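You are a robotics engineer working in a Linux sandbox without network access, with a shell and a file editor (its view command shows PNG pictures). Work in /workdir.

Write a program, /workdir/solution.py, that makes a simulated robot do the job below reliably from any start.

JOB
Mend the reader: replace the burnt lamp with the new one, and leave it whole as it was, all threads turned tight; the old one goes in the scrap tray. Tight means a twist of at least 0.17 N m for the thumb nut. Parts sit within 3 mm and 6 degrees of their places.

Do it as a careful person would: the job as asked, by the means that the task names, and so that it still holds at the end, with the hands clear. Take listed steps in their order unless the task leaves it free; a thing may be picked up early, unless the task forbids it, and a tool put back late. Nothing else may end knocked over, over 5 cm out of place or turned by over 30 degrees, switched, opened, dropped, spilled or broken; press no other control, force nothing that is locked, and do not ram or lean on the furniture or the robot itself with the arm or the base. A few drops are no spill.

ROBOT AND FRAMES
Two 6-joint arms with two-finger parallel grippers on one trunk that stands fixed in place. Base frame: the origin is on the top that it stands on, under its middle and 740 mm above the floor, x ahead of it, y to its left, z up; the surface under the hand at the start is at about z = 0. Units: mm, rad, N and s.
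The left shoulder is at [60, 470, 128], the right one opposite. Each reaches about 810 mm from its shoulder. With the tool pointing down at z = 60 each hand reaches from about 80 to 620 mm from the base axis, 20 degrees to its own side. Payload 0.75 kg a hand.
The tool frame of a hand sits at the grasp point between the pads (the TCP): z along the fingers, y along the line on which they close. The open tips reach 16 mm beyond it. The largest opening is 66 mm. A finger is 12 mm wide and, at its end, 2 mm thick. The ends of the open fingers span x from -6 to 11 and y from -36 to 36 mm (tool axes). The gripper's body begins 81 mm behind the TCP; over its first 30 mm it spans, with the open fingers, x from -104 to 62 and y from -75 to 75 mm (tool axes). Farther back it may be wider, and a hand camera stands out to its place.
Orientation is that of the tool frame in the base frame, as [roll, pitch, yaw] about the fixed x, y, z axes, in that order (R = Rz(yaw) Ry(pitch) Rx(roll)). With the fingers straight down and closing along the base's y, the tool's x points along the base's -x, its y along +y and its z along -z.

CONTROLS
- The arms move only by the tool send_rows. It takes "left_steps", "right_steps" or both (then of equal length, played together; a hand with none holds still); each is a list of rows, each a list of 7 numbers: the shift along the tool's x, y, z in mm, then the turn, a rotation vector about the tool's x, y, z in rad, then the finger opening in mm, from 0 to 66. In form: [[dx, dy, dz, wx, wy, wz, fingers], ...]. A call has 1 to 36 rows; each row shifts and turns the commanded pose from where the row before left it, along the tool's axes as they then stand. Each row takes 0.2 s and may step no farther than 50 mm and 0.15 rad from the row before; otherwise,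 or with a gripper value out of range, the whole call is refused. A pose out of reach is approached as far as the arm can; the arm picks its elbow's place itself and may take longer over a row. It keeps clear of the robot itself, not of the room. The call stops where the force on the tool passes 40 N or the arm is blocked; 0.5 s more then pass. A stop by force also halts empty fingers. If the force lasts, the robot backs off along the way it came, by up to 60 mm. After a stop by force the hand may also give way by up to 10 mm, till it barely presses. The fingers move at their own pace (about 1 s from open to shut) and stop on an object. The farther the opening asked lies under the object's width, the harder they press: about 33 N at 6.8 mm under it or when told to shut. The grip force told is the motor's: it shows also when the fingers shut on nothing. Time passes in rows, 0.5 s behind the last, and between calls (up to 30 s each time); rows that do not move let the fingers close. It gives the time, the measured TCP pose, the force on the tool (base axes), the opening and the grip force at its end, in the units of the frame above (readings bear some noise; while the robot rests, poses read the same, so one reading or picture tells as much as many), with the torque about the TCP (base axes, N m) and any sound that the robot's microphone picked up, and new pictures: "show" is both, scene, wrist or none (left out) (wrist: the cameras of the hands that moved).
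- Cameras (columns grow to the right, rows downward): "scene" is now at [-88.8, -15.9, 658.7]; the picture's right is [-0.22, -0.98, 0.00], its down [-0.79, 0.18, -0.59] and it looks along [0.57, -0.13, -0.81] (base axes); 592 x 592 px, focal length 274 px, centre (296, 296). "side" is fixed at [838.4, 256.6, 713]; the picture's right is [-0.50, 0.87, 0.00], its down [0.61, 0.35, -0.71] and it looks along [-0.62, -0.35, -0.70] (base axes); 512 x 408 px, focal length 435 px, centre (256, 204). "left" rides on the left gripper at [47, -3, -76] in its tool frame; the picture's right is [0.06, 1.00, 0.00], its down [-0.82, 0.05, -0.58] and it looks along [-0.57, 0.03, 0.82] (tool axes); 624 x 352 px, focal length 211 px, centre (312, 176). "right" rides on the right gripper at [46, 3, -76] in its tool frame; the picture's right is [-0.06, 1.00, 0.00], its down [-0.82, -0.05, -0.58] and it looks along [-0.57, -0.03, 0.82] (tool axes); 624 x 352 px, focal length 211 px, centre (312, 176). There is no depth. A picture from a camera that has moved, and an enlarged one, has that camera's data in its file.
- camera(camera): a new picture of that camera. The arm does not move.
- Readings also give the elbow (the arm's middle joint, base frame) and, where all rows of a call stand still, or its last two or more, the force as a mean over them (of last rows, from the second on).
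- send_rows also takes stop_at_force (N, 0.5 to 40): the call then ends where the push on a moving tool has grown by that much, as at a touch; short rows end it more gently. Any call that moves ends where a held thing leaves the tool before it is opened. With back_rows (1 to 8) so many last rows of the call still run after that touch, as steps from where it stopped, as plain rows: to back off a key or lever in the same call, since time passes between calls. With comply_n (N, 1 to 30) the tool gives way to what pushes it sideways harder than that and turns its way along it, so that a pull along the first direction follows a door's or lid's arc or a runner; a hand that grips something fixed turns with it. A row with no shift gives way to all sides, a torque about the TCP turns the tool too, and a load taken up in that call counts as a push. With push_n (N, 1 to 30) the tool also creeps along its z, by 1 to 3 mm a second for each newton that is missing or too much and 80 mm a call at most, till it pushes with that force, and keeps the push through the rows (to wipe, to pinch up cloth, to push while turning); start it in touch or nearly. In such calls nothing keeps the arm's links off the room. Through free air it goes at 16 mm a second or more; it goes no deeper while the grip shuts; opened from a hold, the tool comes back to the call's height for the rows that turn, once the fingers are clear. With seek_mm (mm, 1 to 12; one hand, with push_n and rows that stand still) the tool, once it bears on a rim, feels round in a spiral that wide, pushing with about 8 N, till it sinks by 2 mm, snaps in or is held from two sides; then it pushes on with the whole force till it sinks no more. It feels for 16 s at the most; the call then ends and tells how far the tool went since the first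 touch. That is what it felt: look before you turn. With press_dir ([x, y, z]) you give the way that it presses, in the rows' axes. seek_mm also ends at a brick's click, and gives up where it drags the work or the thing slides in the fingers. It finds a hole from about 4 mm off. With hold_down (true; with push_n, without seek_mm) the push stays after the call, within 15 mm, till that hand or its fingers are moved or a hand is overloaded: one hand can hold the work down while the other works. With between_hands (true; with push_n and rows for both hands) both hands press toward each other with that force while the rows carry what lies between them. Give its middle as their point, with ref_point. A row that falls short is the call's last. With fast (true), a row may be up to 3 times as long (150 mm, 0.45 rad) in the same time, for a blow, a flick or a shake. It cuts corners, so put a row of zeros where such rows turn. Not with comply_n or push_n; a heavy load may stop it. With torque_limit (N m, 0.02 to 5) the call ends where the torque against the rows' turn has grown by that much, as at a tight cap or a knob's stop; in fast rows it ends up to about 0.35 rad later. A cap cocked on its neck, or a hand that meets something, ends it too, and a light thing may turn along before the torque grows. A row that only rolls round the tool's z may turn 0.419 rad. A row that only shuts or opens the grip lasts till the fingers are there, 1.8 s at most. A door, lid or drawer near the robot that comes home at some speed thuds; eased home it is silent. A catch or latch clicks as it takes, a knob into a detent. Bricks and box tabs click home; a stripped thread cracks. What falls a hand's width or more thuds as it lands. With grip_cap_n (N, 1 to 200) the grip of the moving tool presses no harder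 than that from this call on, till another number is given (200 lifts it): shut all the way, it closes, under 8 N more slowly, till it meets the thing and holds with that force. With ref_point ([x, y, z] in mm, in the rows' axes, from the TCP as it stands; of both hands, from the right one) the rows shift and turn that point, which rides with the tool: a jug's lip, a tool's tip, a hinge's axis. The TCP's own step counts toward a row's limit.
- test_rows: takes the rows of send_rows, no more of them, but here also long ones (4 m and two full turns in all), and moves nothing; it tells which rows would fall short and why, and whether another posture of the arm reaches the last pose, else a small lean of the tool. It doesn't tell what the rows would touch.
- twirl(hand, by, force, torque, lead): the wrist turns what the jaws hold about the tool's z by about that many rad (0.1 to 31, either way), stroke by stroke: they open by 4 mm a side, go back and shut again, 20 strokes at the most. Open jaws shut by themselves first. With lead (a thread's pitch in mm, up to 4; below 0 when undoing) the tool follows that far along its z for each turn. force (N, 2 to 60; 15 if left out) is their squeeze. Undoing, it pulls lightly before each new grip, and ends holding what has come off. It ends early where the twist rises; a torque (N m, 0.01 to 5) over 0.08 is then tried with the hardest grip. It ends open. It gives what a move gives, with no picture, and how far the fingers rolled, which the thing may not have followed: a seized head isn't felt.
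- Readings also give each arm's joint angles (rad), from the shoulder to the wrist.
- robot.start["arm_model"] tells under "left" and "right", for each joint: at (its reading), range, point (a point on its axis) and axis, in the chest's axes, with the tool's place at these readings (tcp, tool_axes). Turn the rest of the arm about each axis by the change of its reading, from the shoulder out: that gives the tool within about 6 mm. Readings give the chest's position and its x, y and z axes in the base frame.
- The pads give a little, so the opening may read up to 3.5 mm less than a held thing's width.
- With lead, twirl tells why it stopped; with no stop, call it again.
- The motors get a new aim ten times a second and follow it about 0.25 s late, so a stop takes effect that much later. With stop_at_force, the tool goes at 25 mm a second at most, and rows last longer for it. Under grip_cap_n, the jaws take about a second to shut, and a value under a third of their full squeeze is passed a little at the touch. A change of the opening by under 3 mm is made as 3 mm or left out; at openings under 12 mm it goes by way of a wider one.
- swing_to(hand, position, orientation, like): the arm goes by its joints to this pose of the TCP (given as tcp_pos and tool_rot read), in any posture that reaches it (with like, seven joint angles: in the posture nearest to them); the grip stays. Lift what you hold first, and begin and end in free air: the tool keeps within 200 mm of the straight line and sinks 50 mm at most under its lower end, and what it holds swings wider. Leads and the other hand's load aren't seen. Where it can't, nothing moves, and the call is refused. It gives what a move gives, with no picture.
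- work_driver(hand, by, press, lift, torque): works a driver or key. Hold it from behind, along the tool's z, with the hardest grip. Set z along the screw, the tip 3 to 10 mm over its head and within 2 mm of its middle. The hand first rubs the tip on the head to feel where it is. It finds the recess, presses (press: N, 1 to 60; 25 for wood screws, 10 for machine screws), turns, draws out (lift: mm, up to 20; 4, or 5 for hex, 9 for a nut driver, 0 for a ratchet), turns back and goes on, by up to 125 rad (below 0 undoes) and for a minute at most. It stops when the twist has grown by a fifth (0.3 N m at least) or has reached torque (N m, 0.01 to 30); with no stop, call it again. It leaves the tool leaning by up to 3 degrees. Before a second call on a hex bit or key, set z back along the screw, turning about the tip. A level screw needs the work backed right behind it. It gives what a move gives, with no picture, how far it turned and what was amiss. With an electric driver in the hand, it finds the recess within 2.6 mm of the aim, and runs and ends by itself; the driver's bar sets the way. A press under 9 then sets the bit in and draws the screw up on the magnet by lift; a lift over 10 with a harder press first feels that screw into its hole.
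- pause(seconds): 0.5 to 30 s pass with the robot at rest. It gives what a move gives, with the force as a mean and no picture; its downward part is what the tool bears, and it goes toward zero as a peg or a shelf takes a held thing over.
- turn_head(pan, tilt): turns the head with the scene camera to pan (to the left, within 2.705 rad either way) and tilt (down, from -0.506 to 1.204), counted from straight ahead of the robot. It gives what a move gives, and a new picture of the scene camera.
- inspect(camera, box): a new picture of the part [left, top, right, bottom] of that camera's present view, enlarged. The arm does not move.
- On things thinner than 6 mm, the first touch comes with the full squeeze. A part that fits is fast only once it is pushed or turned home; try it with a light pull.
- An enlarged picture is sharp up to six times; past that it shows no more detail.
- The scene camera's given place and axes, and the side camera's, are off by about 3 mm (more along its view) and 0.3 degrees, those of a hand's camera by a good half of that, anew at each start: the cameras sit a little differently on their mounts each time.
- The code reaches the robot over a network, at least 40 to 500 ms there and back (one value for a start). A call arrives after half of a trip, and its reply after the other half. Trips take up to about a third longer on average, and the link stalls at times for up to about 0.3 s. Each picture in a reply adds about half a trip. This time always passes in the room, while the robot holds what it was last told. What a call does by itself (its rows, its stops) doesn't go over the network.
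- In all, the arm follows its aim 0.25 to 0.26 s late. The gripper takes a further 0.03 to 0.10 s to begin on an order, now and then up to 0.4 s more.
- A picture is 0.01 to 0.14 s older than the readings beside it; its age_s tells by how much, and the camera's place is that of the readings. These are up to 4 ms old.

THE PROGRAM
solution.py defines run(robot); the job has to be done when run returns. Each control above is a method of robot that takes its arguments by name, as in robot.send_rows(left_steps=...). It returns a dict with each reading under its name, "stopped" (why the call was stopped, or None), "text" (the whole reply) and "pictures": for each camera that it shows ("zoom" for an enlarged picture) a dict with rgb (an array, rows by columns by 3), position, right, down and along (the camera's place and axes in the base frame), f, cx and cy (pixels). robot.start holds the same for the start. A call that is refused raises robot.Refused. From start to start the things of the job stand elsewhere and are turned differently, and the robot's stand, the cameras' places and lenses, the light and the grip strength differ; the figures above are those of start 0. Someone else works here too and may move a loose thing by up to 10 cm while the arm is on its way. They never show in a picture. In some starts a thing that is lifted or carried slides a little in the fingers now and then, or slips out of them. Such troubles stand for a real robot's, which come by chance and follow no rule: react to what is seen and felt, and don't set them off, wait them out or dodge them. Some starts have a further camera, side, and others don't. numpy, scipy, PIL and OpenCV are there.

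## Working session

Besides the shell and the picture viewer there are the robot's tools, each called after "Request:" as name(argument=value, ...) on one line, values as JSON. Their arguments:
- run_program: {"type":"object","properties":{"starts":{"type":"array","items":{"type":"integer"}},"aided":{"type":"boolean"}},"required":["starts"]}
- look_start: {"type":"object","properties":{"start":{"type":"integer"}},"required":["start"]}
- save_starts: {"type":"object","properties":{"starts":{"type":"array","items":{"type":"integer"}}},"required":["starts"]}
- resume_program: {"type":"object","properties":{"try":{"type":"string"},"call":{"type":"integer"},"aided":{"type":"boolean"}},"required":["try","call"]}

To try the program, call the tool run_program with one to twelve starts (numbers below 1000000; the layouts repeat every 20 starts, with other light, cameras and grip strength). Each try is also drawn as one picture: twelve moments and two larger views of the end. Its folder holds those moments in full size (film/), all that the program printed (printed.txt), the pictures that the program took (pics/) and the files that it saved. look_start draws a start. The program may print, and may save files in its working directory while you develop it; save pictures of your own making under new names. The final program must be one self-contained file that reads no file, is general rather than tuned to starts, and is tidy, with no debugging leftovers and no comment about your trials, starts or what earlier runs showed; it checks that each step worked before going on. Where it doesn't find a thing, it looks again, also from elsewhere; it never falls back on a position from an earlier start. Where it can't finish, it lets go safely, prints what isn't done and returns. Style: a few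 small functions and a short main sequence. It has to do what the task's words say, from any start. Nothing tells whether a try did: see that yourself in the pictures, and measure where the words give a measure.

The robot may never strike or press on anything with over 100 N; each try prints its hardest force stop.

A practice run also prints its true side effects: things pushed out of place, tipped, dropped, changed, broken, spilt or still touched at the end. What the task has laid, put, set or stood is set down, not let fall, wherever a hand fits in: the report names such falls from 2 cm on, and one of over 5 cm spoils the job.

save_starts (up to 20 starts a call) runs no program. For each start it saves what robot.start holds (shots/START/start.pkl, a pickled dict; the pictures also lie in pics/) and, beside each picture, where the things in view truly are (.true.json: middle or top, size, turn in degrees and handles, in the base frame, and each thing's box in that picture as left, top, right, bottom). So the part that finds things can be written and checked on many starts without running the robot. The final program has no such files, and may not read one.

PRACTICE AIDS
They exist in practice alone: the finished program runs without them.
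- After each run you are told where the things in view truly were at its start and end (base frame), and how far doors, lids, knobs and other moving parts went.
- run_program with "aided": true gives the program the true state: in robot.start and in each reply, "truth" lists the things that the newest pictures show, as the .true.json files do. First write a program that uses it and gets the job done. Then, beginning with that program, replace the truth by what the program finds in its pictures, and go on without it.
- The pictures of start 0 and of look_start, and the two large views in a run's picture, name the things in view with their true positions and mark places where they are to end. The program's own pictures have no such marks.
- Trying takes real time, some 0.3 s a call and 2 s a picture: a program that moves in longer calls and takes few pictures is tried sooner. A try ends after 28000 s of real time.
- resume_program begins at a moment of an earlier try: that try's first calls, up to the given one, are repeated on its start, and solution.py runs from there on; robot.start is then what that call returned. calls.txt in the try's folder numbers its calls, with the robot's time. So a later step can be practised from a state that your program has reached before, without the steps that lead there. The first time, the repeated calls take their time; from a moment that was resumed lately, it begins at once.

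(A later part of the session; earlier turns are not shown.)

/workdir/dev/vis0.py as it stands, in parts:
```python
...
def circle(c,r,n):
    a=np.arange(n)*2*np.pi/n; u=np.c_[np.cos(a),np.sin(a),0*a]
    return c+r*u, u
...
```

View /tmp/a.png

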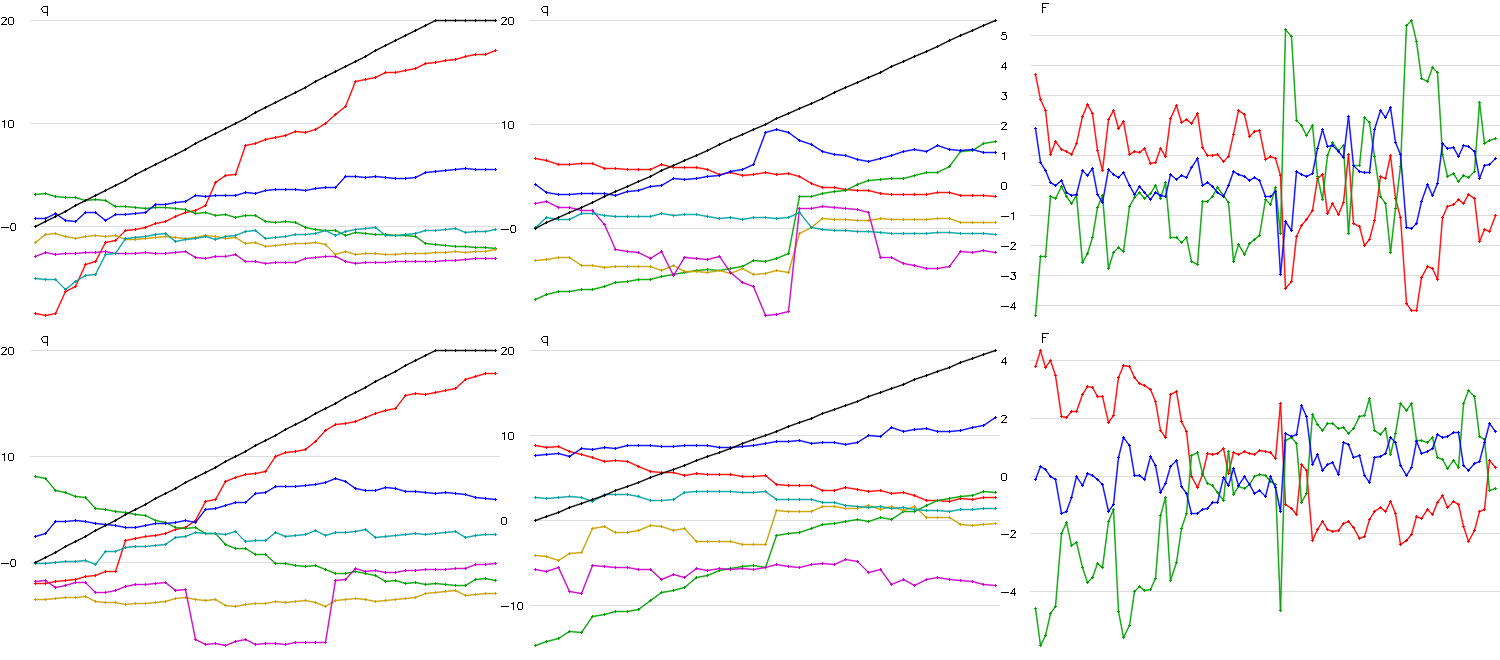

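```bash
mkdir -p /workdir/src; cd /workdir/src; cat > p1_geom.py <<'EOF'
import cv2
import numpy as np
from scipy import ndimage
from scipy.optimize import least_squares
from scipy.spatial.transform import Rotation

UP = np.array([0.0, 0.0, 1.0])


class Failed(Exception):
    """A step that could not be done."""


# ---------------------------------------------------------------- poses

def pose(position=(0, 0, 0), turn=(0, 0, 0)):
    """A 4 x 4 pose from a position and a rotation vector or matrix."""
    result = np.eye(4)
    result[:3, :3] = turn if np.ndim(turn) == 2 else Rotation.from_rotvec(turn).as_matrix()
    result[:3, 3] = position
    return result


def upright(position, yaw=0.0):
    return pose(position, yaw * UP)


FLIP = pose(turn=(0, np.pi, 0))
inv = np.linalg.inv


def six(frame):
    """Position and rotation vector of a pose."""
    return np.r_[frame[:3, 3], Rotation.from_matrix(frame[:3, :3]).as_rotvec()]


def nudged(frame, step):
    """The pose shifted and turned along its own axes."""
    return frame @ pose(step[:3], step[3:])


def raised(frame, height):
    return pose(height * UP) @ frame


def gap(a, b):
    """The shift and turn, in base axes, that take pose b to pose a."""
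    return np.r_[a[:3, 3] - b[:3, 3], Rotation.from_matrix(a[:3, :3] @ b[:3, :3].T).as_rotvec()]


def carry(frame, points):
    return np.asarray(points, float) @ frame[:3, :3].T + frame[:3, 3]


def yaw_of(frame):
    return np.arctan2(-frame[0, 1], frame[1, 1])


def norm(vectors):
    return np.linalg.norm(vectors, axis=-1)


def slopes(function, at, step=1e-5):
    base = function(at)
    return np.array([function(at + step * axis) - base for axis in np.eye(len(at))]).T / step

EOF
cat > p2_vision.py <<'EOF'

# ---------------------------------------------------------------- fitting outlines to pictures

LIGHTER = np.array([1, 1, 1]) / 3
REDDER = np.array([1.0, -1.0, 0.0])
GREENER = np.array([-1.0, 1.5, -0.5])
ANY = np.zeros(3)


class View:
    """A picture with its camera; `hidden` tells which rays from the camera the fingers block."""

    def __init__(self, picture, hidden=None):
        self.rgb = cv2.GaussianBlur(picture["rgb"].astype(np.float32), (0, 0), 0.7)
        self.f, self.centre = picture["f"], np.array([picture["cx"], picture["cy"]]) - 0.5
        axes = Rotation.from_matrix(np.c_[picture["right"], picture["down"], picture["along"]])
        self.given = self.camera = pose(picture["position"], axes.as_matrix())
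        self.hidden = hidden or (lambda rays: np.zeros(rays.shape[:-1], bool))

    def pixels(self, frame, points):
        rays = carry(inv(self.camera) @ frame, points)
        return self.f * rays[..., :2] / np.maximum(rays[..., 2:], 1e-3) + self.centre

    def shows(self, pixels):
        rays = np.insert((pixels - self.centre) / self.f, 2, 1.0, axis=-1)
        inside = ((pixels > 2) & (pixels < np.array(self.rgb.shape[1::-1]) - 3)).all(-1)
        return inside & ~self.hidden(rays)

    def colours(self, pixels):
        at = [pixels[..., 1], pixels[..., 0]]
        return np.stack([ndimage.map_coordinates(self.rgb[..., c], at, order=1, mode="nearest") for c in range(3)], -1)


def rim(radius, z, change, side=0, at=(0, 0), count=48):
    """Edge points of a level circle: place, outward normal, outward change of colour, and the side it shows on
    (1: towards the camera, -1: away from it, 0: all round)."""
    angle = np.arange(count) * 2 * np.pi / count
    out = np.c_[np.cos(angle), np.sin(angle), np.zeros(count)]
    return np.c_[[*at, z] + radius * out, out, np.tile([*change, side], (count, 1))]


def square(half, z, change, side=0, count=30):
    """Edge points of a level square, as `rim` gives them."""
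    along = np.linspace(-0.92, 0.92, count)[:, None]
    return np.vstack([np.c_[half * (out + along * np.cross(UP, out)) + z * UP, np.tile([*out, *change, side], (count, 1))]
                      for out in np.array([[1, 0, 0], [0, 1, 0], [-1, 0, 0], [0, -1, 0]])])


def visible(view, frame, edges, solids):
    """The edge points that the camera sees; solids are upright cylinders (x, y, radius, top)."""
    eye = carry(inv(frame), view.camera[:3, 3])
    points, sight = edges[:, :3], eye - edges[:, :3]
    facing = (sight * edges[:, 3:6]).sum(1) / norm(sight)
    keep = ((edges[:, 9] == 0) | (facing * edges[:, 9] > 0.02)) & view.shows(view.pixels(frame, points))
    for x, y, radius, top in solids:
        reach = (top - points[:, 2]) / sight[:, 2]
        nearest = (([x, y] - points[:, :2]) * sight[:, :2]).sum(1) / norm(sight[:, :2]) ** 2
        passes = points[:, :2] + np.clip(nearest, 0, reach)[:, None] * sight[:, :2]
        own = abs(norm(points[:, :2] - [x, y]) - radius) < 0.5
        keep &= (reach < 0.005) | own | (norm(passes - [x, y]) > radius + 0.7)
    return edges[keep]


def across(view, frame, edges):
    """Where the edge points fall in the picture, and their outward normals there."""
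    at = view.pixels(frame, edges[:, :3])
    along = view.pixels(frame, edges[:, :3] + 0.1 * np.cross(UP, edges[:, 3:6])) - at
    normal = np.c_[along[:, 1], -along[:, 0]] / norm(along)[:, None]
    outward = view.pixels(frame, edges[:, :3] + 0.1 * edges[:, 3:6]) - at
    return at, normal * np.sign((outward * normal).sum(1))[:, None]


def strength(step, edges):
    """How well steps of colour (edge point, sample, rgb) match what each edge point expects."""
    change = edges[:, None, 6:9]
    either = np.hypot(step @ LIGHTER, 2 * step @ GREENER)
    return np.where(change.any(-1), (step * change).sum(-1), either)


def find_edges(view, frame, edges, reach):
    """Looks up to `reach` pixels across each edge point: found places, normals, and which were found."""
    at, normal = across(view, frame, edges)
    offsets = np.arange(-reach - 1, reach + 1.1, 0.5)
    colours = view.colours(at[:, None] + offsets[:, None] * normal[:, None])
    power = strength(colours[:, 2:] - colours[:, :-2], edges)
    best = np.argmax(power[:, 1:-1], axis=1) + 1
    a, b, c = (power[np.arange(len(best)), best + k] for k in (-1, 0, 1))
    offset = offsets[best + 1] + 0.25 * (a - c) / np.minimum(a - 2 * b + c, -1e-6)
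    return at + offset[:, None] * normal, normal, (b >= a) & (b >= c) & (b > 2)


def best_match(view, frames, edges):
    """Of many poses that differ little in their turn, the one whose edges show most clearly."""
    normal = across(view, frames[len(frames) // 2], edges)[1][:, None]
    at = np.stack([view.pixels(frame, edges[:, :3]) for frame in frames], 1)
    power = strength(view.colours(at + 1.5 * normal) - view.colours(at - 1.5 * normal), edges)
    return frames[np.argmax((np.tanh(power / 15) * view.shows(at)).sum(0))]


def fit_outline(view, guess, edges, solids, spread, reaches=(6, 4, 3, 2, 2)):
    """Fits a thing's pose to the picture; `spread` is the covariance of the guess along its own axes.
    Gives the pose, the information that the picture holds on it, and the share of edge points that match."""
    step, prior = np.zeros(6), inv(spread)
    for reach in reaches:
        seen = visible(view, nudged(guess, step), edges, solids)
        if len(seen) < 15:
            return guess, np.zeros((6, 6)), 0.0
        at, normal, found = find_edges(view, nudged(guess, step), seen, reach)

        def misses(s):
            return ((view.pixels(nudged(guess, s), seen[:, :3]) - at) * normal).sum(1)

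        slope = slopes(misses, step)
        for _ in range(5):
            miss = misses(step)
            weight = found / (1 + (miss * 5 / reach) ** 2)
            information = slope.T @ (weight[:, None] * slope)
            step = step - np.linalg.solve(information + prior, slope.T @ (weight * miss) + prior @ step)
    return nudged(guess, step), information, np.mean(found & (abs(miss) < 1))

EOF
cat > p3_arm.py <<'EOF'

# ---------------------------------------------------------------- one arm

JOINTS = [0, 1, 3, 4, 5, 6]
STICTION = np.array([3.5, 9, 7, 2.5, 1.5, 4]) / 1000
# How far the arm may differ from its readings: joint zeros, sag of shoulder and elbow, the stand's
# place, the camera's place and turn on its mount, and the joints' scale.
DOUBT = np.r_[[0.04] * 6, 0.02, 0.02, 3, 3, 0.5, 2, 2, 2, [0.003] * 3, [0.01] * 6]
VIEW_NOISE = np.diag([0.15] * 3 + [0.001] * 3) ** 2


class Arm:
    """Moves one soft arm to true poses; it learns how they differ from its readings by looking at the reader."""

    def __init__(self, robot, side):
        self.robot, self.side = robot, side
        model = robot.start["arm_model"][side]
        chest = np.array(robot.start["chest position"]).round()
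        self.home = np.array(model["at"])[JOINTS]
        self.axes = np.array(model["axis"])[JOINTS] / norm(model["axis"])[JOINTS, None]
        self.pivots = np.array(model["point"])[JOINTS] + chest
        self.home_tool = pose(model["tcp"] + chest, Rotation.from_matrix(np.transpose(model["tool_axes"])).as_matrix())
        self.errors, self.doubt, self.sightings = np.zeros(len(DOUBT)), np.diag(DOUBT ** 2), []
        self.bias, self.opening = np.zeros(6), 66.0
        self.note(robot.start)
        self.mount = inv(self.read) @ View(robot.start["pictures"][side]).given
        self.aim = self.q + self.sag(self.q)

    def forward(self, q):
        """The tool's pose and Jacobian at the joint angles q."""
        frame, axes, pivots = np.eye(4), [], []
        turns = Rotation.from_rotvec(self.axes * (q - self.home)[:, None]).as_matrix()
        for axis, pivot, turn in zip(self.axes, self.pivots, turns):
            axes.append(frame[:3, :3] @ axis)
            pivots.append(carry(frame, pivot))
            frame = frame @ pose(pivot - turn @ pivot, turn)
        frame = frame @ self.home_tool
        return frame, np.c_[np.cross(axes, frame[:3, 3] - pivots), axes].T

    def levers(self, q):
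        """How far the tool lies out from the shoulder and from the elbow, in half metres."""
        return -self.forward(q)[1][2, 1:3] / 500

    def sag(self, q):
        """How far the aim must lie from q to hold the arm there."""
        return np.r_[0, -0.018 * self.levers(q), 0, 0, 0] + self.bias

    def true(self, q, errors=None):
        """The tool's true pose at the joint readings q."""
        e = self.errors if errors is None else errors
        off = e[:6] + np.r_[0, e[6:8] * self.levers(q), 0, 0, 0] + e[17:] * (q - self.home)
        return pose(e[8:11]) @ self.forward(q + off)[0]

    def eye(self, q, errors=None):
        e = self.errors if errors is None else errors
        return nudged(self.true(q, e), e[11:17]) @ self.mount

    def solve(self, goal):
        """The joint readings at which the tool is truly at the goal."""
        q = self.q.copy()
        q[5] += self.axes[5, 2] * (yaw_of(goal) - yaw_of(self.tool))
        for _ in range(40):
            miss = gap(goal, self.true(q))
            if norm(miss[:3]) < 0.02 and norm(miss[3:]) < 1e-4:
                return q
            step = np.linalg.solve(self.forward(q)[1], miss)
            q += step * min(1, 0.3 / abs(step).max())
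        raise Failed(f"the {self.side} arm does not reach {goal[:3, 3].round()}")

    def joints_at(self, read):
        """The joint readings, made finer by a read pose of the tool."""
        frame, jacobian = self.forward(self.q)
        weight = np.array([1, 1, 1, 200, 200, 200])
        system = np.r_[jacobian * weight[:, None], 50 * np.eye(6)]
        return self.q + np.linalg.lstsq(system, np.r_[gap(read, frame) * weight, np.zeros(6)], rcond=None)[0]

    def note(self, reply):
        self.reply = reply
        self.read = pose(reply[self.side + "_tcp_pos"], Rotation.from_euler("xyz", reply[self.side + "_tool_rot"]).as_matrix())
        self.q = np.array(reply[self.side + "_joint angles"])[JOINTS]
        self.q = self.joints_at(self.read)
        self.width = reply[self.side + "_grip_width"]

    @property
    def tool(self):
        return self.true(self.q)

    def view(self, picture):
        """A picture of this hand's camera, placed where the camera truly is."""
        lens = nudged(np.eye(4), self.errors[11:17]) @ self.mount
        half = self.width / 2

        def hidden(rays):
            rays = rays @ lens[:3, :3].T
            x, y = np.moveaxis(lens[:2, 3] + rays[..., :2] * (16 - lens[2, 3]) / np.maximum(rays[..., 2:], 1e-3), -1, 0)
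            return (abs(y) > half - 2.5) & (x < 9 - 0.12 * (abs(y) - half))

        view = View(picture, hidden)
        view.q = self.joints_at(view.given @ inv(self.mount))
        view.camera = self.eye(view.q)
        return view

    def calibrate(self, view, frame, edges, solids, reaches=(6, 4, 3, 2, 2), start=None):
        """Refines the arm's errors by a view of a thing whose pose is known. Gives the share of edges that match."""
        def apparent(e):
            return six(inv(frame) @ view.camera @ inv(self.eye(view.q, e)) @ frame)

        lever = slopes(apparent, self.errors)
        noise = slopes(lambda s: six(inv(frame) @ view.camera @ inv(nudged(view.camera, s)) @ frame), np.zeros(6))
        noise = noise @ VIEW_NOISE @ noise.T
        seen, information, share = fit_outline(view, frame if start is None else start, edges, solids,
                                               lever @ self.doubt @ lever.T + noise, reaches)
        if share > 0.5:
            weight = np.linalg.cholesky(inv(inv(information + 1e-6 * np.eye(6)) + noise)).T
            self.sightings.append((view.q, inv(seen) @ view.camera, frame, weight))
            self.refit()
        return share

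    def refit(self):
        def misses(scaled):
            return np.concatenate([scaled] + [weight @ six(camera @ inv(self.eye(q, scaled * DOUBT)) @ frame)
                                              for q, camera, frame, weight in self.sightings])

        best = least_squares(misses, self.errors / DOUBT, max_nfev=5)
        self.errors, self.doubt = best.x * DOUBT, inv(best.jac.T @ best.jac) * np.outer(DOUBT, DOUBT)
EOF
cat > p4_model.py <<'EOF'

STUDS = [(x, y) for x in (-47, 47) for y in (-47, 47)]
def reader_outline(nuts=STUDS):
    edges = [rim(23, 104, -REDDER), rim(16.33, 104, REDDER, count=36), rim(12.5, 102.4, -LIGHTER, count=24),
             rim(10.4, 102.4, LIGHTER, count=24), rim(24, 104, LIGHTER, -1), square(60, 88, ANY)]
    for at in nuts:
        edges += [rim(12.23, 102.7, LIGHTER, -1, at, 40), rim(3.27, 103, LIGHTER, -1, at, 12)]
    return np.vstack(edges), [(0, 0, 24, 104)] + [(*at, 12.3, 103) for at in nuts]
EOF
cat > ../dev/dbg.py <<'EOF'
np.set_printoptions(precision=2, suppress=True, linewidth=200)
def overlay(view, frame, edges, solids, k=1):
    im = cv2.resize(view.rgb, None, fx=k, fy=k, interpolation=cv2.INTER_CUBIC).clip(0,255).astype(np.uint8)
    seen = visible(view, frame, edges, solids)
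    if len(seen):
        at, normal, found = find_edges(view, frame, seen, 2)
        uv = view.pixels(frame, seen[:, :3])
        good = found & (abs(((uv-at)*normal).sum(1)) < 1)
        for p, g in zip(uv, good):
            cv2.circle(im, tuple(int(v) for v in np.round(((p+.5)*k-.5)*16)), 14, (0,255,0) if g else (255,255,0), -1, cv2.LINE_AA, 4)
    return im
def grid(ims, cols, out):
    h=max(i.shape[0] for i in ims); w=max(i.shape[1] for i in ims)
    W=np.zeros((h*((len(ims)+cols-1)//cols),w*cols,3),np.uint8)
    for k,i in enumerate(ims): W[k//cols*h:k//cols*h+i.shape[0],k%cols*w:k%cols*w+i.shape[1]]=i
    cv2.imwrite(out,W[...,::-1])
EOF
cat > ../dev/a4.py <<'EOF'
import pickle,glob,time
for f in sorted(glob.glob('/workdir/src/p[1-4]*.py'))+['/workdir/dev/dbg.py']: exec(open(f).read())
class R: pass
for st,c in ((0,[330,100,0]),(1,[280,100,0]),(5,[280,50,0])):
    s,d=pickle.load(open(f'/workdir/runs/004_start{st}/data.pkl','rb'))
    rb=R(); rb.start=s; arm=Arm(rb,'left'); F=pose(c); E,S=reader_outline(); ims=[]; t0=time.time()
    for i,r in enumerate(d):
        if 1<i<11: continue
        arm.note(r); before=arm.tool
        v=arm.view(r['pictures']['left'])
        if i==0:
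            g=np.arange(-36,37,2)
            st0=best_match(v,[pose(np.add(c,[x,y,0])) for x in g for y in g],visible(v,F,E,S))
            sh=arm.calibrate(v,F,E,S,(8,6,4,3,2,2),st0)
        else: sh=arm.calibrate(v,F,E,S,(3,2,2))
        v=arm.view(r['pictures']['zoom']); sh2=arm.calibrate(v,F,E,S,(3,2,2))
        v=arm.view(r['pictures']['zoom'])
        if i in (11,16,18,20,22,27): ims.append(overlay(v,F,E,S))
        g=gap(arm.tool,before); print(st,i,round(sh,2),round(sh2,2),g[:3],np.degrees(g[3:]))
    print(arm.errors/DOUBT, np.sqrt(np.diag(arm.doubt))[11:14], time.time()-t0)
    print([round(float(norm(w@six(cam@inv(arm.eye(q))@fr))),1) for q,cam,fr,w in arm.sightings])
    if st==0: grid(ims,3,'/tmp/a.png')
EOF
python3 ../dev/a4.py
```

```text
0 0 0.96 0.88 [-8.35 -1.79  6.17] [-3.3   2.72  2.9 ]
0 1 0.94 0.86 [ 0.38 -0.23  0.5 ] [-0.03  0.02 -0.  ]
0 11 0.94 0.85 [ 1.63  0.62 -0.18] [-0.02 -0.02 -0.03]
0 12 0.94 0.85 [ 0.12 -0.07 -0.01] [-0.02  0.03  0.02]
0 13 0.96 0.86 [ 0.13 -0.   -0.2 ] [ 0.03  0.02 -0.  ]
0 14 0.94 0.85 [ 0.09 -0.04  0.01] [ 0.01  0.01 -0.03]
0 15 0.91 0.88 [ 0.56  0.4  -0.32] [-0.    0.    0.06]
0 16 0.84 0.79 [-0.1   0.1  -0.27] [ 0.02  0.01 -0.01]
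0 17 0.89 0.81 [-0.54  0.4  -2.03] [0.06 0.02 0.01]
0 18 0.83 0.72 [0.06 0.05 0.17] [-0.01  0.   -0.  ]
0 19 0.96 0.96 [ 0.05 -0.03 -0.03] [ 0.   -0.01  0.  ]
0 20 0.95 0.92 [ 0.   -0.05  0.19] [ 0.   -0.01 -0.  ]
0 21 0.95 0.93 [-0.    0.03 -0.06] [0.01 0.   0.  ]
0 22 0.92 0.88 [ 0.04 -0.04  0.14] [-0.01 -0.01 -0.  ]
0 23 0.92 0.86 [-0.18 -0.11 -0.87] [-0.01  0.05 -0.01]
0 24 0.94 0.85 [ 0.01 -0.01  0.06] [-0.  0. -0.]
0 25 0.93 0.83 [-0.03 -0.02 -0.03] [-0.  0.  0.]
0 26 0.94 0.83 [ 0.01 -0.01 -0.  ] [ 0.   -0.01 -0.  ]Traceback (most recent call last):
  File "/workdir/src/../dev/a4.py", line 16, in <module>
    v=arm.view(r['pictures']['zoom']); sh2=arm.calibrate(v,F,E,S,(3,2,2))
                                           ~~~~~~~~~~~~~^^^^^^^^^^^^^^^^^
  File "<string>", line 114, in calibrate
    r = gufunc(a, signature=signature)
    raise LinAlgError("Matrix is not positive definite")
numpy.linalg.LinAlgError: Matrix is not positive definite
```

View /tmp/a.png

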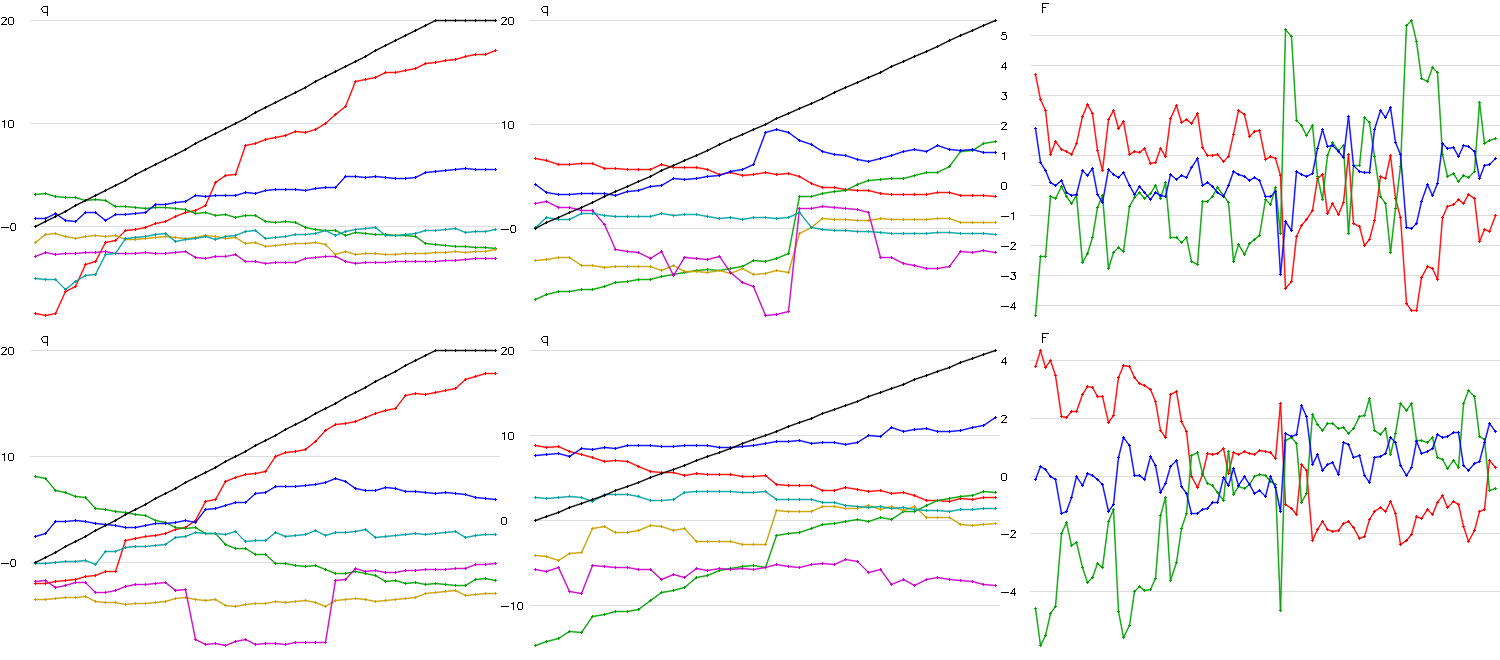

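```bash
cd /workdir/src; python3 - <<'EOF'
s=open('p3_arm.py').read()
s=s.replace("""            weight = np.linalg.cholesky(inv(inv(information + 1e-6 * np.eye(6)) + noise)).T
""","""            sizes, directions = np.linalg.eigh(np.linalg.solve(np.eye(6) + information @ noise, information))
            weight = (directions * np.sqrt(abs(sizes))).T
""")
open('p3_arm.py','w').write(s)
EOF
python3 ../dev/a4.py | tail -n +19
```

```text
0 27 0.97 0.96 [-0.   -0.01 -0.  ] [ 0. -0. -0.]
0 28 0.87 0.0 [ 0. -0.  0.] [-0. -0. -0.]
0 29 0.95 0.0 [ 0.02 -0.01 -0.  ] [ 0. -0.  0.]
0 30 0.97 0.93 [-0.05  0.03 -0.07] [ 0.02 -0.   -0.  ]
[-0.56 -0.06 -0.28  1.83 -0.14  0.91 -0.01  0.04 -1.48  1.18 -0.07  1.13  0.07 -0.63  0.45  0.25 -0.07  0.11  0.39  0.   -0.62 -0.03 -0.04] [0.09 0.1  0.91] 20.01291012763977
[1.3, 0.7, 0.6, 0.4, 0.5, 0.7, 0.7, 0.9, 0.5, 0.7, 0.7, 1.1, 0.7, 0.8, 0.7, 1.1, 1.0, 1.1, 0.5, 0.5, 0.5, 0.4, 0.4, 0.5, 0.5, 0.7, 0.8, 0.8, 0.8, 0.8, 0.1, 0.3, 0.4, 0.4, 0.3, 0.5, 0.4, 0.1, 0.4, 0.5, 1.0, 0.8]
1 0 0.95 0.89 [-2.38 -3.58 -0.46] [-0.94 -0.28 -1.1 ]
1 1 0.94 0.83 [ 0.2  -0.13  0.34] [-0.05  0.04  0.02]
1 11 0.94 0.84 [-1.83 -0.07  0.09] [-0.03  0.01  0.  ]
1 12 0.93 0.81 [ 0.    0.03 -0.01] [-0.04 -0.02  0.03]
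1 13 0.93 0.86 [ 0.03 -0.06  0.04] [ 0.01 -0.01  0.  ]
1 14 0.91 0.84 [ 0.07 -0.02 -0.08] [0.01 0.   0.01]
1 15 0.87 0.83 [-0.05  0.53 -0.21] [-0.01 -0.01  0.02]
1 16 0.87 0.75 [-0.05  0.09 -0.27] [ 0.01  0.01 -0.  ]
1 17 0.9 0.85 [-0.13  0.25  0.28] [-0.05 -0.03 -0.  ]
1 18 0.88 0.81 [-0.02  0.01 -0.12] [-0. -0.  0.]
1 19 0.95 0.96 [ 0.02 -0.02  0.01] [-0. -0.  0.]
1 20 0.95 0.89 [ 0.04  0.02 -0.03] [-0.    0.    0.01]
1 21 0.93 0.91 [ 0.02  0.04 -0.04] [ 0.   -0.01  0.  ]
1 22 0.96 0.84 [0.   0.02 0.02] [0.01 0.01 0.  ]
1 23 0.93 0.86 [-0.01  0.14  0.32] [ 0.03 -0.    0.  ]
1 24 0.93 0.84 [ 0.02 -0.01 -0.01] [ 0. -0. -0.]
1 25 0.92 0.82 [-0.01 -0.01  0.03] [-0.  0. -0.]
1 26 0.91 0.83 [0.02 0.02 0.16] [ 0. -0.  0.]
1 27 0.96 0.93 [-0.    0.02 -0.01] [-0.  0.  0.]
1 28 0.91 0.0 [-0.    0.01 -0.  ] [0. 0. 0.]
1 29 0.89 0.0 [ 0.    0.01 -0.01] [-0.  0.  0.]
1 30 0.9 0.86 [ 0.04 -0.02  0.02] [-0.01  0.    0.  ]
[ 0.03  0.04  0.04  0.14 -0.43 -0.44  0.15 -0.56 -1.67  0.44  0.1  -0.89  0.25  0.28 -0.19  0.16  0.03  0.08 -0.16  0.02  0.43  0.07  0.03] [0.09 0.09 0.91] 20.19154691696167
[1.1, 0.8, 0.5, 0.4, 0.4, 0.6, 0.2, 0.6, 0.7, 0.8, 0.3, 0.5, 0.3, 0.7, 0.7, 0.9, 0.3, 0.4, 0.5, 0.5, 0.4, 0.9, 0.5, 0.4, 0.5, 0.6, 0.3, 0.3, 0.1, 0.3, 0.4, 0.2, 0.1, 0.2, 0.5, 0.3, 0.5, 0.3, 0.3, 0.2, 0.6, 0.4]
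5 0 0.95 0.85 [ 5.65 10.84  0.03] [2.21 1.73 1.2 ]
5 1 0.92 0.85 [ 0.08  0.37 -0.05] [0.08 0.12 0.02]
5 11 0.9 0.84 [-1.01 -0.59  0.04] [-0.01  0.05  0.07]
5 12 0.9 0.83 [ 0.16 -0.32 -0.02] [-0.05  0.01 -0.03]
5 13 0.92 0.83 [ 0.01 -0.01  0.02] [0.02 0.   0.01]
5 14 0.91 0.78 [-0.02 -0.   -0.02] [0.03 0.   0.02]
5 15 0.77 0.73 [ 0.78 -0.69  0.08] [-0.   -0.01 -0.  ]
5 16 0.83 0.75 [ 0.07 -0.1   0.31] [ 0.01  0.   -0.  ]
5 17 0.88 0.87 [ 0.29 -0.88  0.98] [ 0.02 -0.    0.01]
5 18 0.84 0.66 [ 0.1  -0.12  0.34] [0.01 0.01 0.  ]
5 19 0.97 0.92 [ 0.01  0.08 -0.09] [-0.    0.01  0.  ]
5 20 0.96 0.88 [ 0.05  0.01 -0.04] [0. 0. 0.]
5 21 0.94 0.94 [0.01 0.   0.01] [0.01 0.   0.  ]
5 22 0.88 0.94 [ 0.03 -0.05  0.21] [ 0. -0. -0.]
5 23 0.88 0.85 [ 0.06  0.03 -0.23] [ 0.02 -0.01 -0.  ]
5 24 0.9 0.83 [ 0.06 -0.05  0.04] [-0.   -0.01 -0.  ]
5 25 0.92 0.82 [ 0.01  0.01 -0.03] [0. 0. 0.]
5 26 0.9 0.85 [-0.04 -0.01 -0.21] [-0.01  0.02 -0.  ]
5 27 0.99 0.86 [0.01 0.04 0.01] [-0.    0.01  0.  ]
5 28 0.0 0.0 [0. 0. 0.] [0. 0. 0.]
5 29 0.88 0.82 [-0.04  0.01 -0.  ] [-0. -0. -0.]
5 30 0.88 1.0 [ 0.04 -0.01  0.03] [0.01 0.   0.  ]
[-0.11  0.03 -0.01  0.3   1.28  0.46 -0.07 -0.06  3.35  0.42  0.02 -0.76  0.14 -0.04 -0.4   0.03 -0.03  0.11  0.07  0.04  0.09 -0.09  0.08] [0.09 0.1  0.87] 19.953023433685303
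[1.5, 1.1, 0.7, 0.4, 1.1, 0.8, 0.9, 1.0, 0.4, 0.6, 0.6, 0.5, 0.7, 0.7, 0.6, 0.8, 0.3, 0.3, 0.6, 0.9, 0.5, 0.6, 0.7, 0.5, 0.2, 0.2, 0.5, 0.6, 0.5, 1.2, 0.4, 0.8, 0.3, 0.5, 0.6, 0.9, 0.7, 0.3, 0.3, 0.5, 0.6, 0.3]
```

View /tmp/a.png

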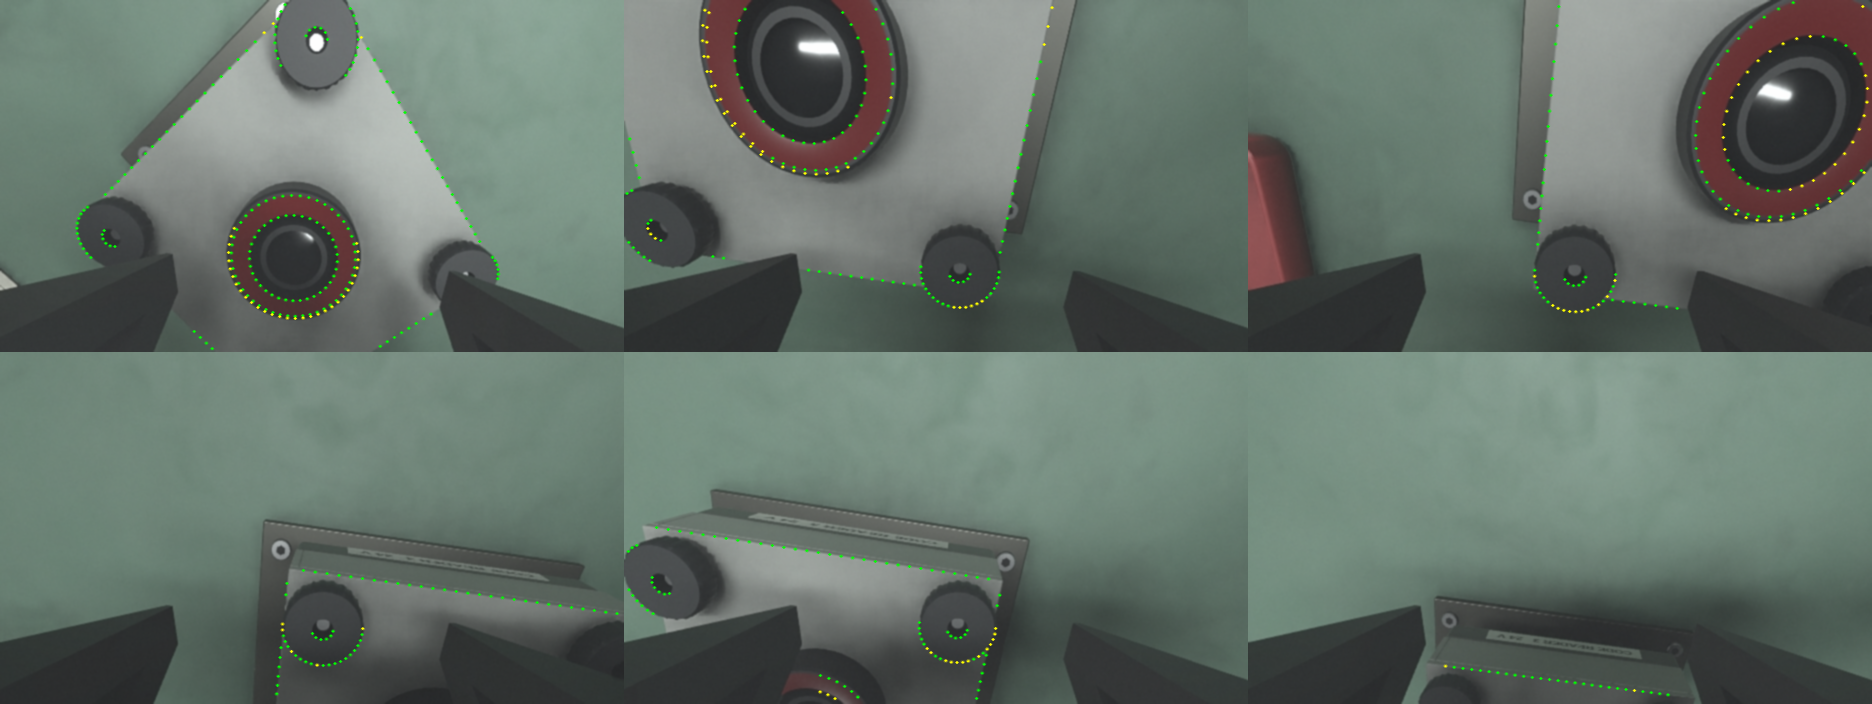

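```bash
cd /workdir/src; python3 - <<'EOF'
s=open('p3_arm.py').read()
s=s.replace("0.02, 0.02, 3, 3, 0.5, 2, 2, 2,","0.01, 0.01, 8, 8, 8, 2, 2, 2,")
s+='''
    def picture(self, box=None):
        """A new view from the hand's camera, enlarged to the box if one is given."""
        if box is None:
            return self.view(self.robot.camera(camera=self.side)["pictures"][self.side])
        return self.view(self.robot.inspect(camera=self.side, box=[int(edge) for edge in box])["pictures"]["zoom"])

    def send(self, steps, **options):
        rows = [[*map(float, step), float(self.opening)] for step in steps]
        self.note(self.robot.send_rows(**{self.side + "_steps": rows}, **options))
        return self.reply["stopped"]

    def steps_to(self, aim, pace):
        """The steps of a smooth, straight move of the aim."""
        start, end = self.forward(self.aim)[0], self.forward(aim)[0]
        turn = max(abs(yaw_of(end) - yaw_of(start)), *abs(aim - self.aim)[3:])
        count = int(np.ceil(max(norm(gap(end, start)[:3]) / pace, turn / 0.09, 1)))
        share = np.linspace(0, 1, count + 1)
        path = [pose((1 - s) * start[:3, 3] + s * end[:3, 3], self.forward((1 - s) * self.aim + s * aim)[0][:3, :3])
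                for s in share - 0.4 * np.sin(2 * np.pi * share) / (2 * np.pi)]
        return [six(inv(a) @ b) for a, b in zip(path, path[1:])]

    def drive(self, aim, pace=30, **options):
        """Moves the aim and lets the arm come to rest. Gives the reason if the robot stopped it."""
        steps = self.steps_to(aim, pace) + [np.zeros(6)] * 3
        self.aim = aim
        for first in range(0, len(steps), 36):
            stopped = self.send(steps[first:first + 36], **options)
            if stopped:
                self.aim = self.q + self.sag(self.q)
                return stopped

    def go(self, goal, within=None, pace=30):
        """Takes the tool to a true pose in free air; with `within` (mm) it goes on till it is that near."""
        target = self.solve(goal)
        for attempt in range(14):
            if attempt:
                target = self.trimmed(goal)
            way = np.sign(target - self.q) * (abs(target - self.q) > 0.0006)
            stopped = self.drive(target + self.sag(target) + way * STICTION, pace)
            if stopped:
                raise Failed(f"the {self.side} arm was stopped: {stopped}")
            self.bias += 0.6 * np.clip(target - self.q, -0.02, 0.02) * (way != 0)
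            miss = gap(goal, self.tool)
            if within is None or (norm(miss[:3] * [1, 1, 0.6]) < within and norm(miss[3:]) < 0.012 * max(within, 1)):
                break
        self.tries = attempt + 1
        return miss

    def trimmed(self, goal):
        """Joint readings for the goal that leave the wrist alone where it is nearly right."""
        target = self.solve(goal)
        left = np.r_[np.zeros(3), (self.q - target)[3:] * (abs(self.q - target)[3:] < 0.006)]
        jacobian = self.forward(target)[1][:3]
        return target + left - np.r_[np.linalg.solve(jacobian[:, :3], jacobian @ left), np.zeros(3)]

    def fingers(self, opening, **options):
        self.opening = opening
        self.send([np.zeros(6)] * 3, **options)
'''
open('p3_arm.py','w').write(s)
EOF
cat > ../dev/hooks.py <<'EOF'
import pickle, time, os
_LOG=open('log.txt','w')
def log(*a):
    print(*a,file=_LOG); _LOG.flush()
def st(arm,tag=''):
    r=arm.reply; h=arm.side; T=arm.tool
    log(f"[{arm.robot._n}] t={r['t']}",tag,h,T[:3,3],np.degrees(six(T@FLIP)[3:]),'F',r[h+'_force'],'T',r[h+'_ft_torque'],'w',r[h+'_grip_width'],r[h+'_gripper_force'],r['stopped'])
def extra(r):
    keys=('t:','left_','right_','chest','head','left joints','right joints')
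    return ' | '.join(l for l in r['text'].split('\n') if not l.startswith(keys))
def truth(r,name): return [(t['centre'],t['yaw'],t['tilt']) for t in r.get('truth',[]) if t['name']==name]
_go=Arm.go
def go(self,goal,within=None,*a,**k):
    m=_go(self,goal,within,*a,**k); log(f'[{self.robot._n}] go',self.side,goal[:3,3],within,'tries',self.tries,'miss',m[:3],np.degrees(m[3:]),'bias',self.bias*1000); return m
Arm.go=go
def save_state(name,arms,**kw):
    pickle.dump(({a.side:{k:v for k,v in a.__dict__.items() if k not in('robot','reply')} for a in arms},kw),open(name+'.pkl','wb')); log('STATE',name,'after call',arms[0].robot._n)
def load_state(path,robot):
    d,kw=pickle.load(open(path,'rb')); out={}
    for s,v in d.items():
        a=Arm.__new__(Arm); a.__dict__.update(v); a.robot=robot; a.note(robot.start); out[s]=a
    return out,kw
EOF
cat > ../build.sh <<'EOF'
#!/bin/bash
# usage: build.sh [dev files...]
cd /workdir; cat src/p*.py > solution.py
if [ $# -gt 0 ]; then cat dev/dbg.py dev/hooks.py "$@" >> solution.py; fi
python3 -m py_compile solution.py
EOF
chmod +x ../build.sh
cat > ../dev/e5.py <<'EOF'
ZOOM=(156,0,468,176)
def hand(p,yaw=0): return upright(p,yaw)@FLIP
def run(robot):
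    L,R=Arm(robot,'left'),Arm(robot,'right')
    R.go(hand([250,-320,260]))
    c=np.array(truth(robot.start,'reader cover')[0][0])*[1,1,0]; F=pose(c); E,S=reader_outline()
    L.go(hand(c+[-10,0,200]))
    v=L.picture(); g=np.arange(-36,37,2)
    log(L.calibrate(v,F,E,S,(8,6,4,3,2,2),best_match(v,[pose(c+[x,y,0]) for x in g for y in g],visible(v,F,E,S))))
    for p,yaw in (([0,0,170],1.2),([0,0,170],-1.2),([47,47,160],0),([47,-47,160],0),([-30,-30,160],0)):
        L.go(hand(c+p,yaw)); b=L.tool
        log(L.calibrate(L.picture(),F,E,S,(4,3,2,2)), L.calibrate(L.picture(ZOOM),F,E,S,(3,2,2)), gap(L.tool,b)[:3])
    log(L.errors/DOUBT)
    L.opening=40
    L.go(hand(c+[-47,47,135]),1)
    L.go(hand(c+[-47,47,108]),0.6)
    save_state('s1',[L,R],c=c)
    L.picture(ZOOM)
    for i in range(4):
        t0=time.time()
        r=robot.twirl(hand='left',by=-12.0,lead=-1.0); L.note(r); st(L,'twirl'); log(extra(r),time.time()-t0)
        L.picture(ZOOM); r=robot.inspect(camera='side',box=[260,170,380,290]); log(truth(r,'thumb nut'))
        if L.width<27: break
    save_state('s2',[L,R],c=c)
    log(os.getcwd(), os.path.exists('/workdir/runs'))
EOF
../build.sh dev/e5.py
```

```text
(no output)
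```

Request:
run_program(starts=[0], aided=true)

```text
start 0: the program ran to its end; ended at 80 s after 31 calls; force stops 0; side effects: cr nut0 is still touched; picture: runs/007_start0/film.png
truly, at the start (base frame, mm): new lamp middle [137.0, -154.0, 6.0], turned 14.0 degrees; reader cover middle [330.0, 100.0, 81.0], turned -90.0 degrees; thumb nut middle [283.0, 147.0, 95.0], turned -90.0 degrees; thumb nut middle [377.0, 147.0, 95.0], turned -90.0 degrees; thumb nut middle [283.0, 53.0, 95.0], turned -90.0 degrees; thumb nut middle [377.0, 53.0, 95.0], turned -90.0 degrees; scrap top [420.0, -160.0, 4.0], turned -90.0 degrees; scrap tray middle [420.0, -160.0, 15.0], turned -90.0 degrees; leaflet middle [599.0, 60.0, 133.0], turned -92.0 degrees
truly, at the end (base frame, mm): new lamp middle [137.0, -154.0, 6.0], turned 14.0 degrees; reader cover middle [330.0, 100.0, 81.0], turned -90.0 degrees; thumb nut middle [283.0, 147.0, 96.0], turned 9.0 degrees; thumb nut middle [377.0, 147.0, 95.0], turned -90.0 degrees; thumb nut middle [283.0, 53.0, 95.0], turned -90.0 degrees; thumb nut middle [377.0, 53.0, 95.0], turned -90.0 degrees; scrap top [420.0, -160.0, 4.0], turned -90.0 degrees; leaflet middle [599.0, 60.0, 133.0], turned -92.0 degrees; scrap tray middle [420.0, -160.0, 15.0], turned -90.0 degrees
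```

```bash
cd /workdir; cat runs/007_start0/log.txt; tail -12 runs/007_start0/calls.txt; ls runs/007_start0/pics/*png | tail -9
```

```text
[2] go right [ 250. -320.  260.] None tries 1 miss [ 0.59 -0.29 -2.31] [ 0.03  0.39 -0.1 ] bias [-3.79  2.04  2.98  2.82 -1.99 -2.48]
[3] go left [320. 100. 200.] None tries 1 miss [-1.21 -1.78  1.49] [-0.1  -0.12  0.03] bias [ 2.87  0.63 -3.93  0.    1.76  3.19]
0.9594594594594594
[5] go left [330. 100. 170.] None tries 1 miss [ 0.2  -0.14  1.  ] [-0.23  0.12 -0.09] bias [ 1.71  0.11 -5.13  2.46  2.26  0.89]
0.936 0.8486238532110092 [ 2.    0.27 -0.19]
[8] go left [330. 100. 170.] None tries 1 miss [1.63 0.3  2.66] [-0.36 -0.36 -0.17] bias [ 0.11 -2.55 -6.38  1.65  0.9  -2.42]
0.9518072289156626 0.8457943925233645 [ 0.19  0.06 -0.09]
[11] go left [377. 147. 160.] None tries 1 miss [ 0.5   0.52 -0.23] [-0.15  0.18  0.16] bias [-1.89 -2.4  -6.14  4.06  0.7  -2.93]
0.9090909090909091 0.7960526315789473 [0.25 0.29 0.02]
[14] go left [377.  53. 160.] None tries 1 miss [ 0.01  0.21 -1.67] [0.51 0.08 0.26] bias [ -1.04   1.81 -10.24   1.42   5.34   0.36]
0.9109947643979057 0.7678571428571429 [-0.33  0.04 -1.06]
[17] go left [300.  70. 160.] None tries 1 miss [-2.19  0.95  1.84] [-0.37 -0.34 -0.1 ] bias [ 1.14 -6.82 -0.23  0.38 -1.17  1.59]
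0.9746835443037974 0.8853503184713376 [-0.02 -0.03 -0.02]
[-0.51 -0.06 -0.34  1.85 -0.12  0.93  0.1   0.05 -0.5   0.54  0.06  1.11  0.05 -0.13  0.44  0.22 -0.07  0.09  0.15 -0.22 -0.09 -0.29  0.06]
[21] go left [283. 147. 135.] 1 tries 2 miss [ 0.09 -0.2  -0.33] [ 0.08  0.14 -0.04] bias [ 2.36 -3.53 -4.14  3.67  4.46 -0.05]
[28] go left [283. 147. 108.] 0.6 tries 7 miss [ 0.05 -0.24  0.69] [-0.13 -0.34 -0.29] bias [-2.97 -1.13 -3.58  1.32  3.36 -1.45]
STATE s1 after call 28
[30] t=79.6 twirl left [282.43 147.61 107.48] [  1.26   0.86 122.96] F [-1.2, -0.4, 0.1] T [0.12, -0.12, -0.13] w 24.2 13.0 the arm has no room for the strokes
fingers rolled: -1.798 | strokes: 5 | stopped: the arm has no room for the strokes 32.274057388305664
[([283.0, 147.0, 96.0], 9.0, 0), ([377.0, 147.0, 95.0], -90.0, 0), ([283.0, 53.0, 95.0], -90.0, 0), ([377.0, 53.0, 95.0], -90.0, 0)]
STATE s2 after call 32
/workdir/runs/007_start0 True
20 32.9 s send_rows
21 34.6 s send_rows
22 36.1 s send_rows
23 37.6 s send_rows
24 39.1 s send_rows
25 40.6 s send_rows
26 42.2 s send_rows
27 43.7 s send_rows
28 43.9 s inspect
29 79.6 s twirl
30 79.8 s inspect
31 80.1 s inspect
runs/007_start0/pics/015_left.png
runs/007_start0/pics/016_zoom.png
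runs/007_start0/pics/018_left.png
runs/007_start0/pics/019_zoom.png
runs/007_start0/pics/022_left.png
runs/007_start0/pics/023_zoom.png
runs/007_start0/pics/035_zoom.png
runs/007_start0/pics/038_zoom.png
runs/007_start0/pics/039_zoom.png
```

```bash
cd /workdir; P=runs/007_start0; ls $P/film; python3 - <<'EOF'
from PIL import Image
import glob
P='runs/007_start0'
fs=sorted(glob.glob(P+'/film/*png'))[5:]
ims=[Image.open(f).crop((90,170,330,410)).resize((300,300)) for f in fs[:6]]
W=Image.new('RGB',(1800,710))
for i,m in enumerate(ims): W.paste(m,(300*i,0))
for i,n in enumerate(('035','038','039')): W.paste(Image.open(f'{P}/pics/{n}_zoom.png'),(624*i,300))
W.save('/tmp/a.png')
EOF
```

```text
00_0s.png
01_5s.png
02_10s.png
03_10s.png
04_17s.png
05_22s.png
06_28s.png
07_35s.png
08_41s.png
09_41s.png
10_80s.png
11_80s.png
```

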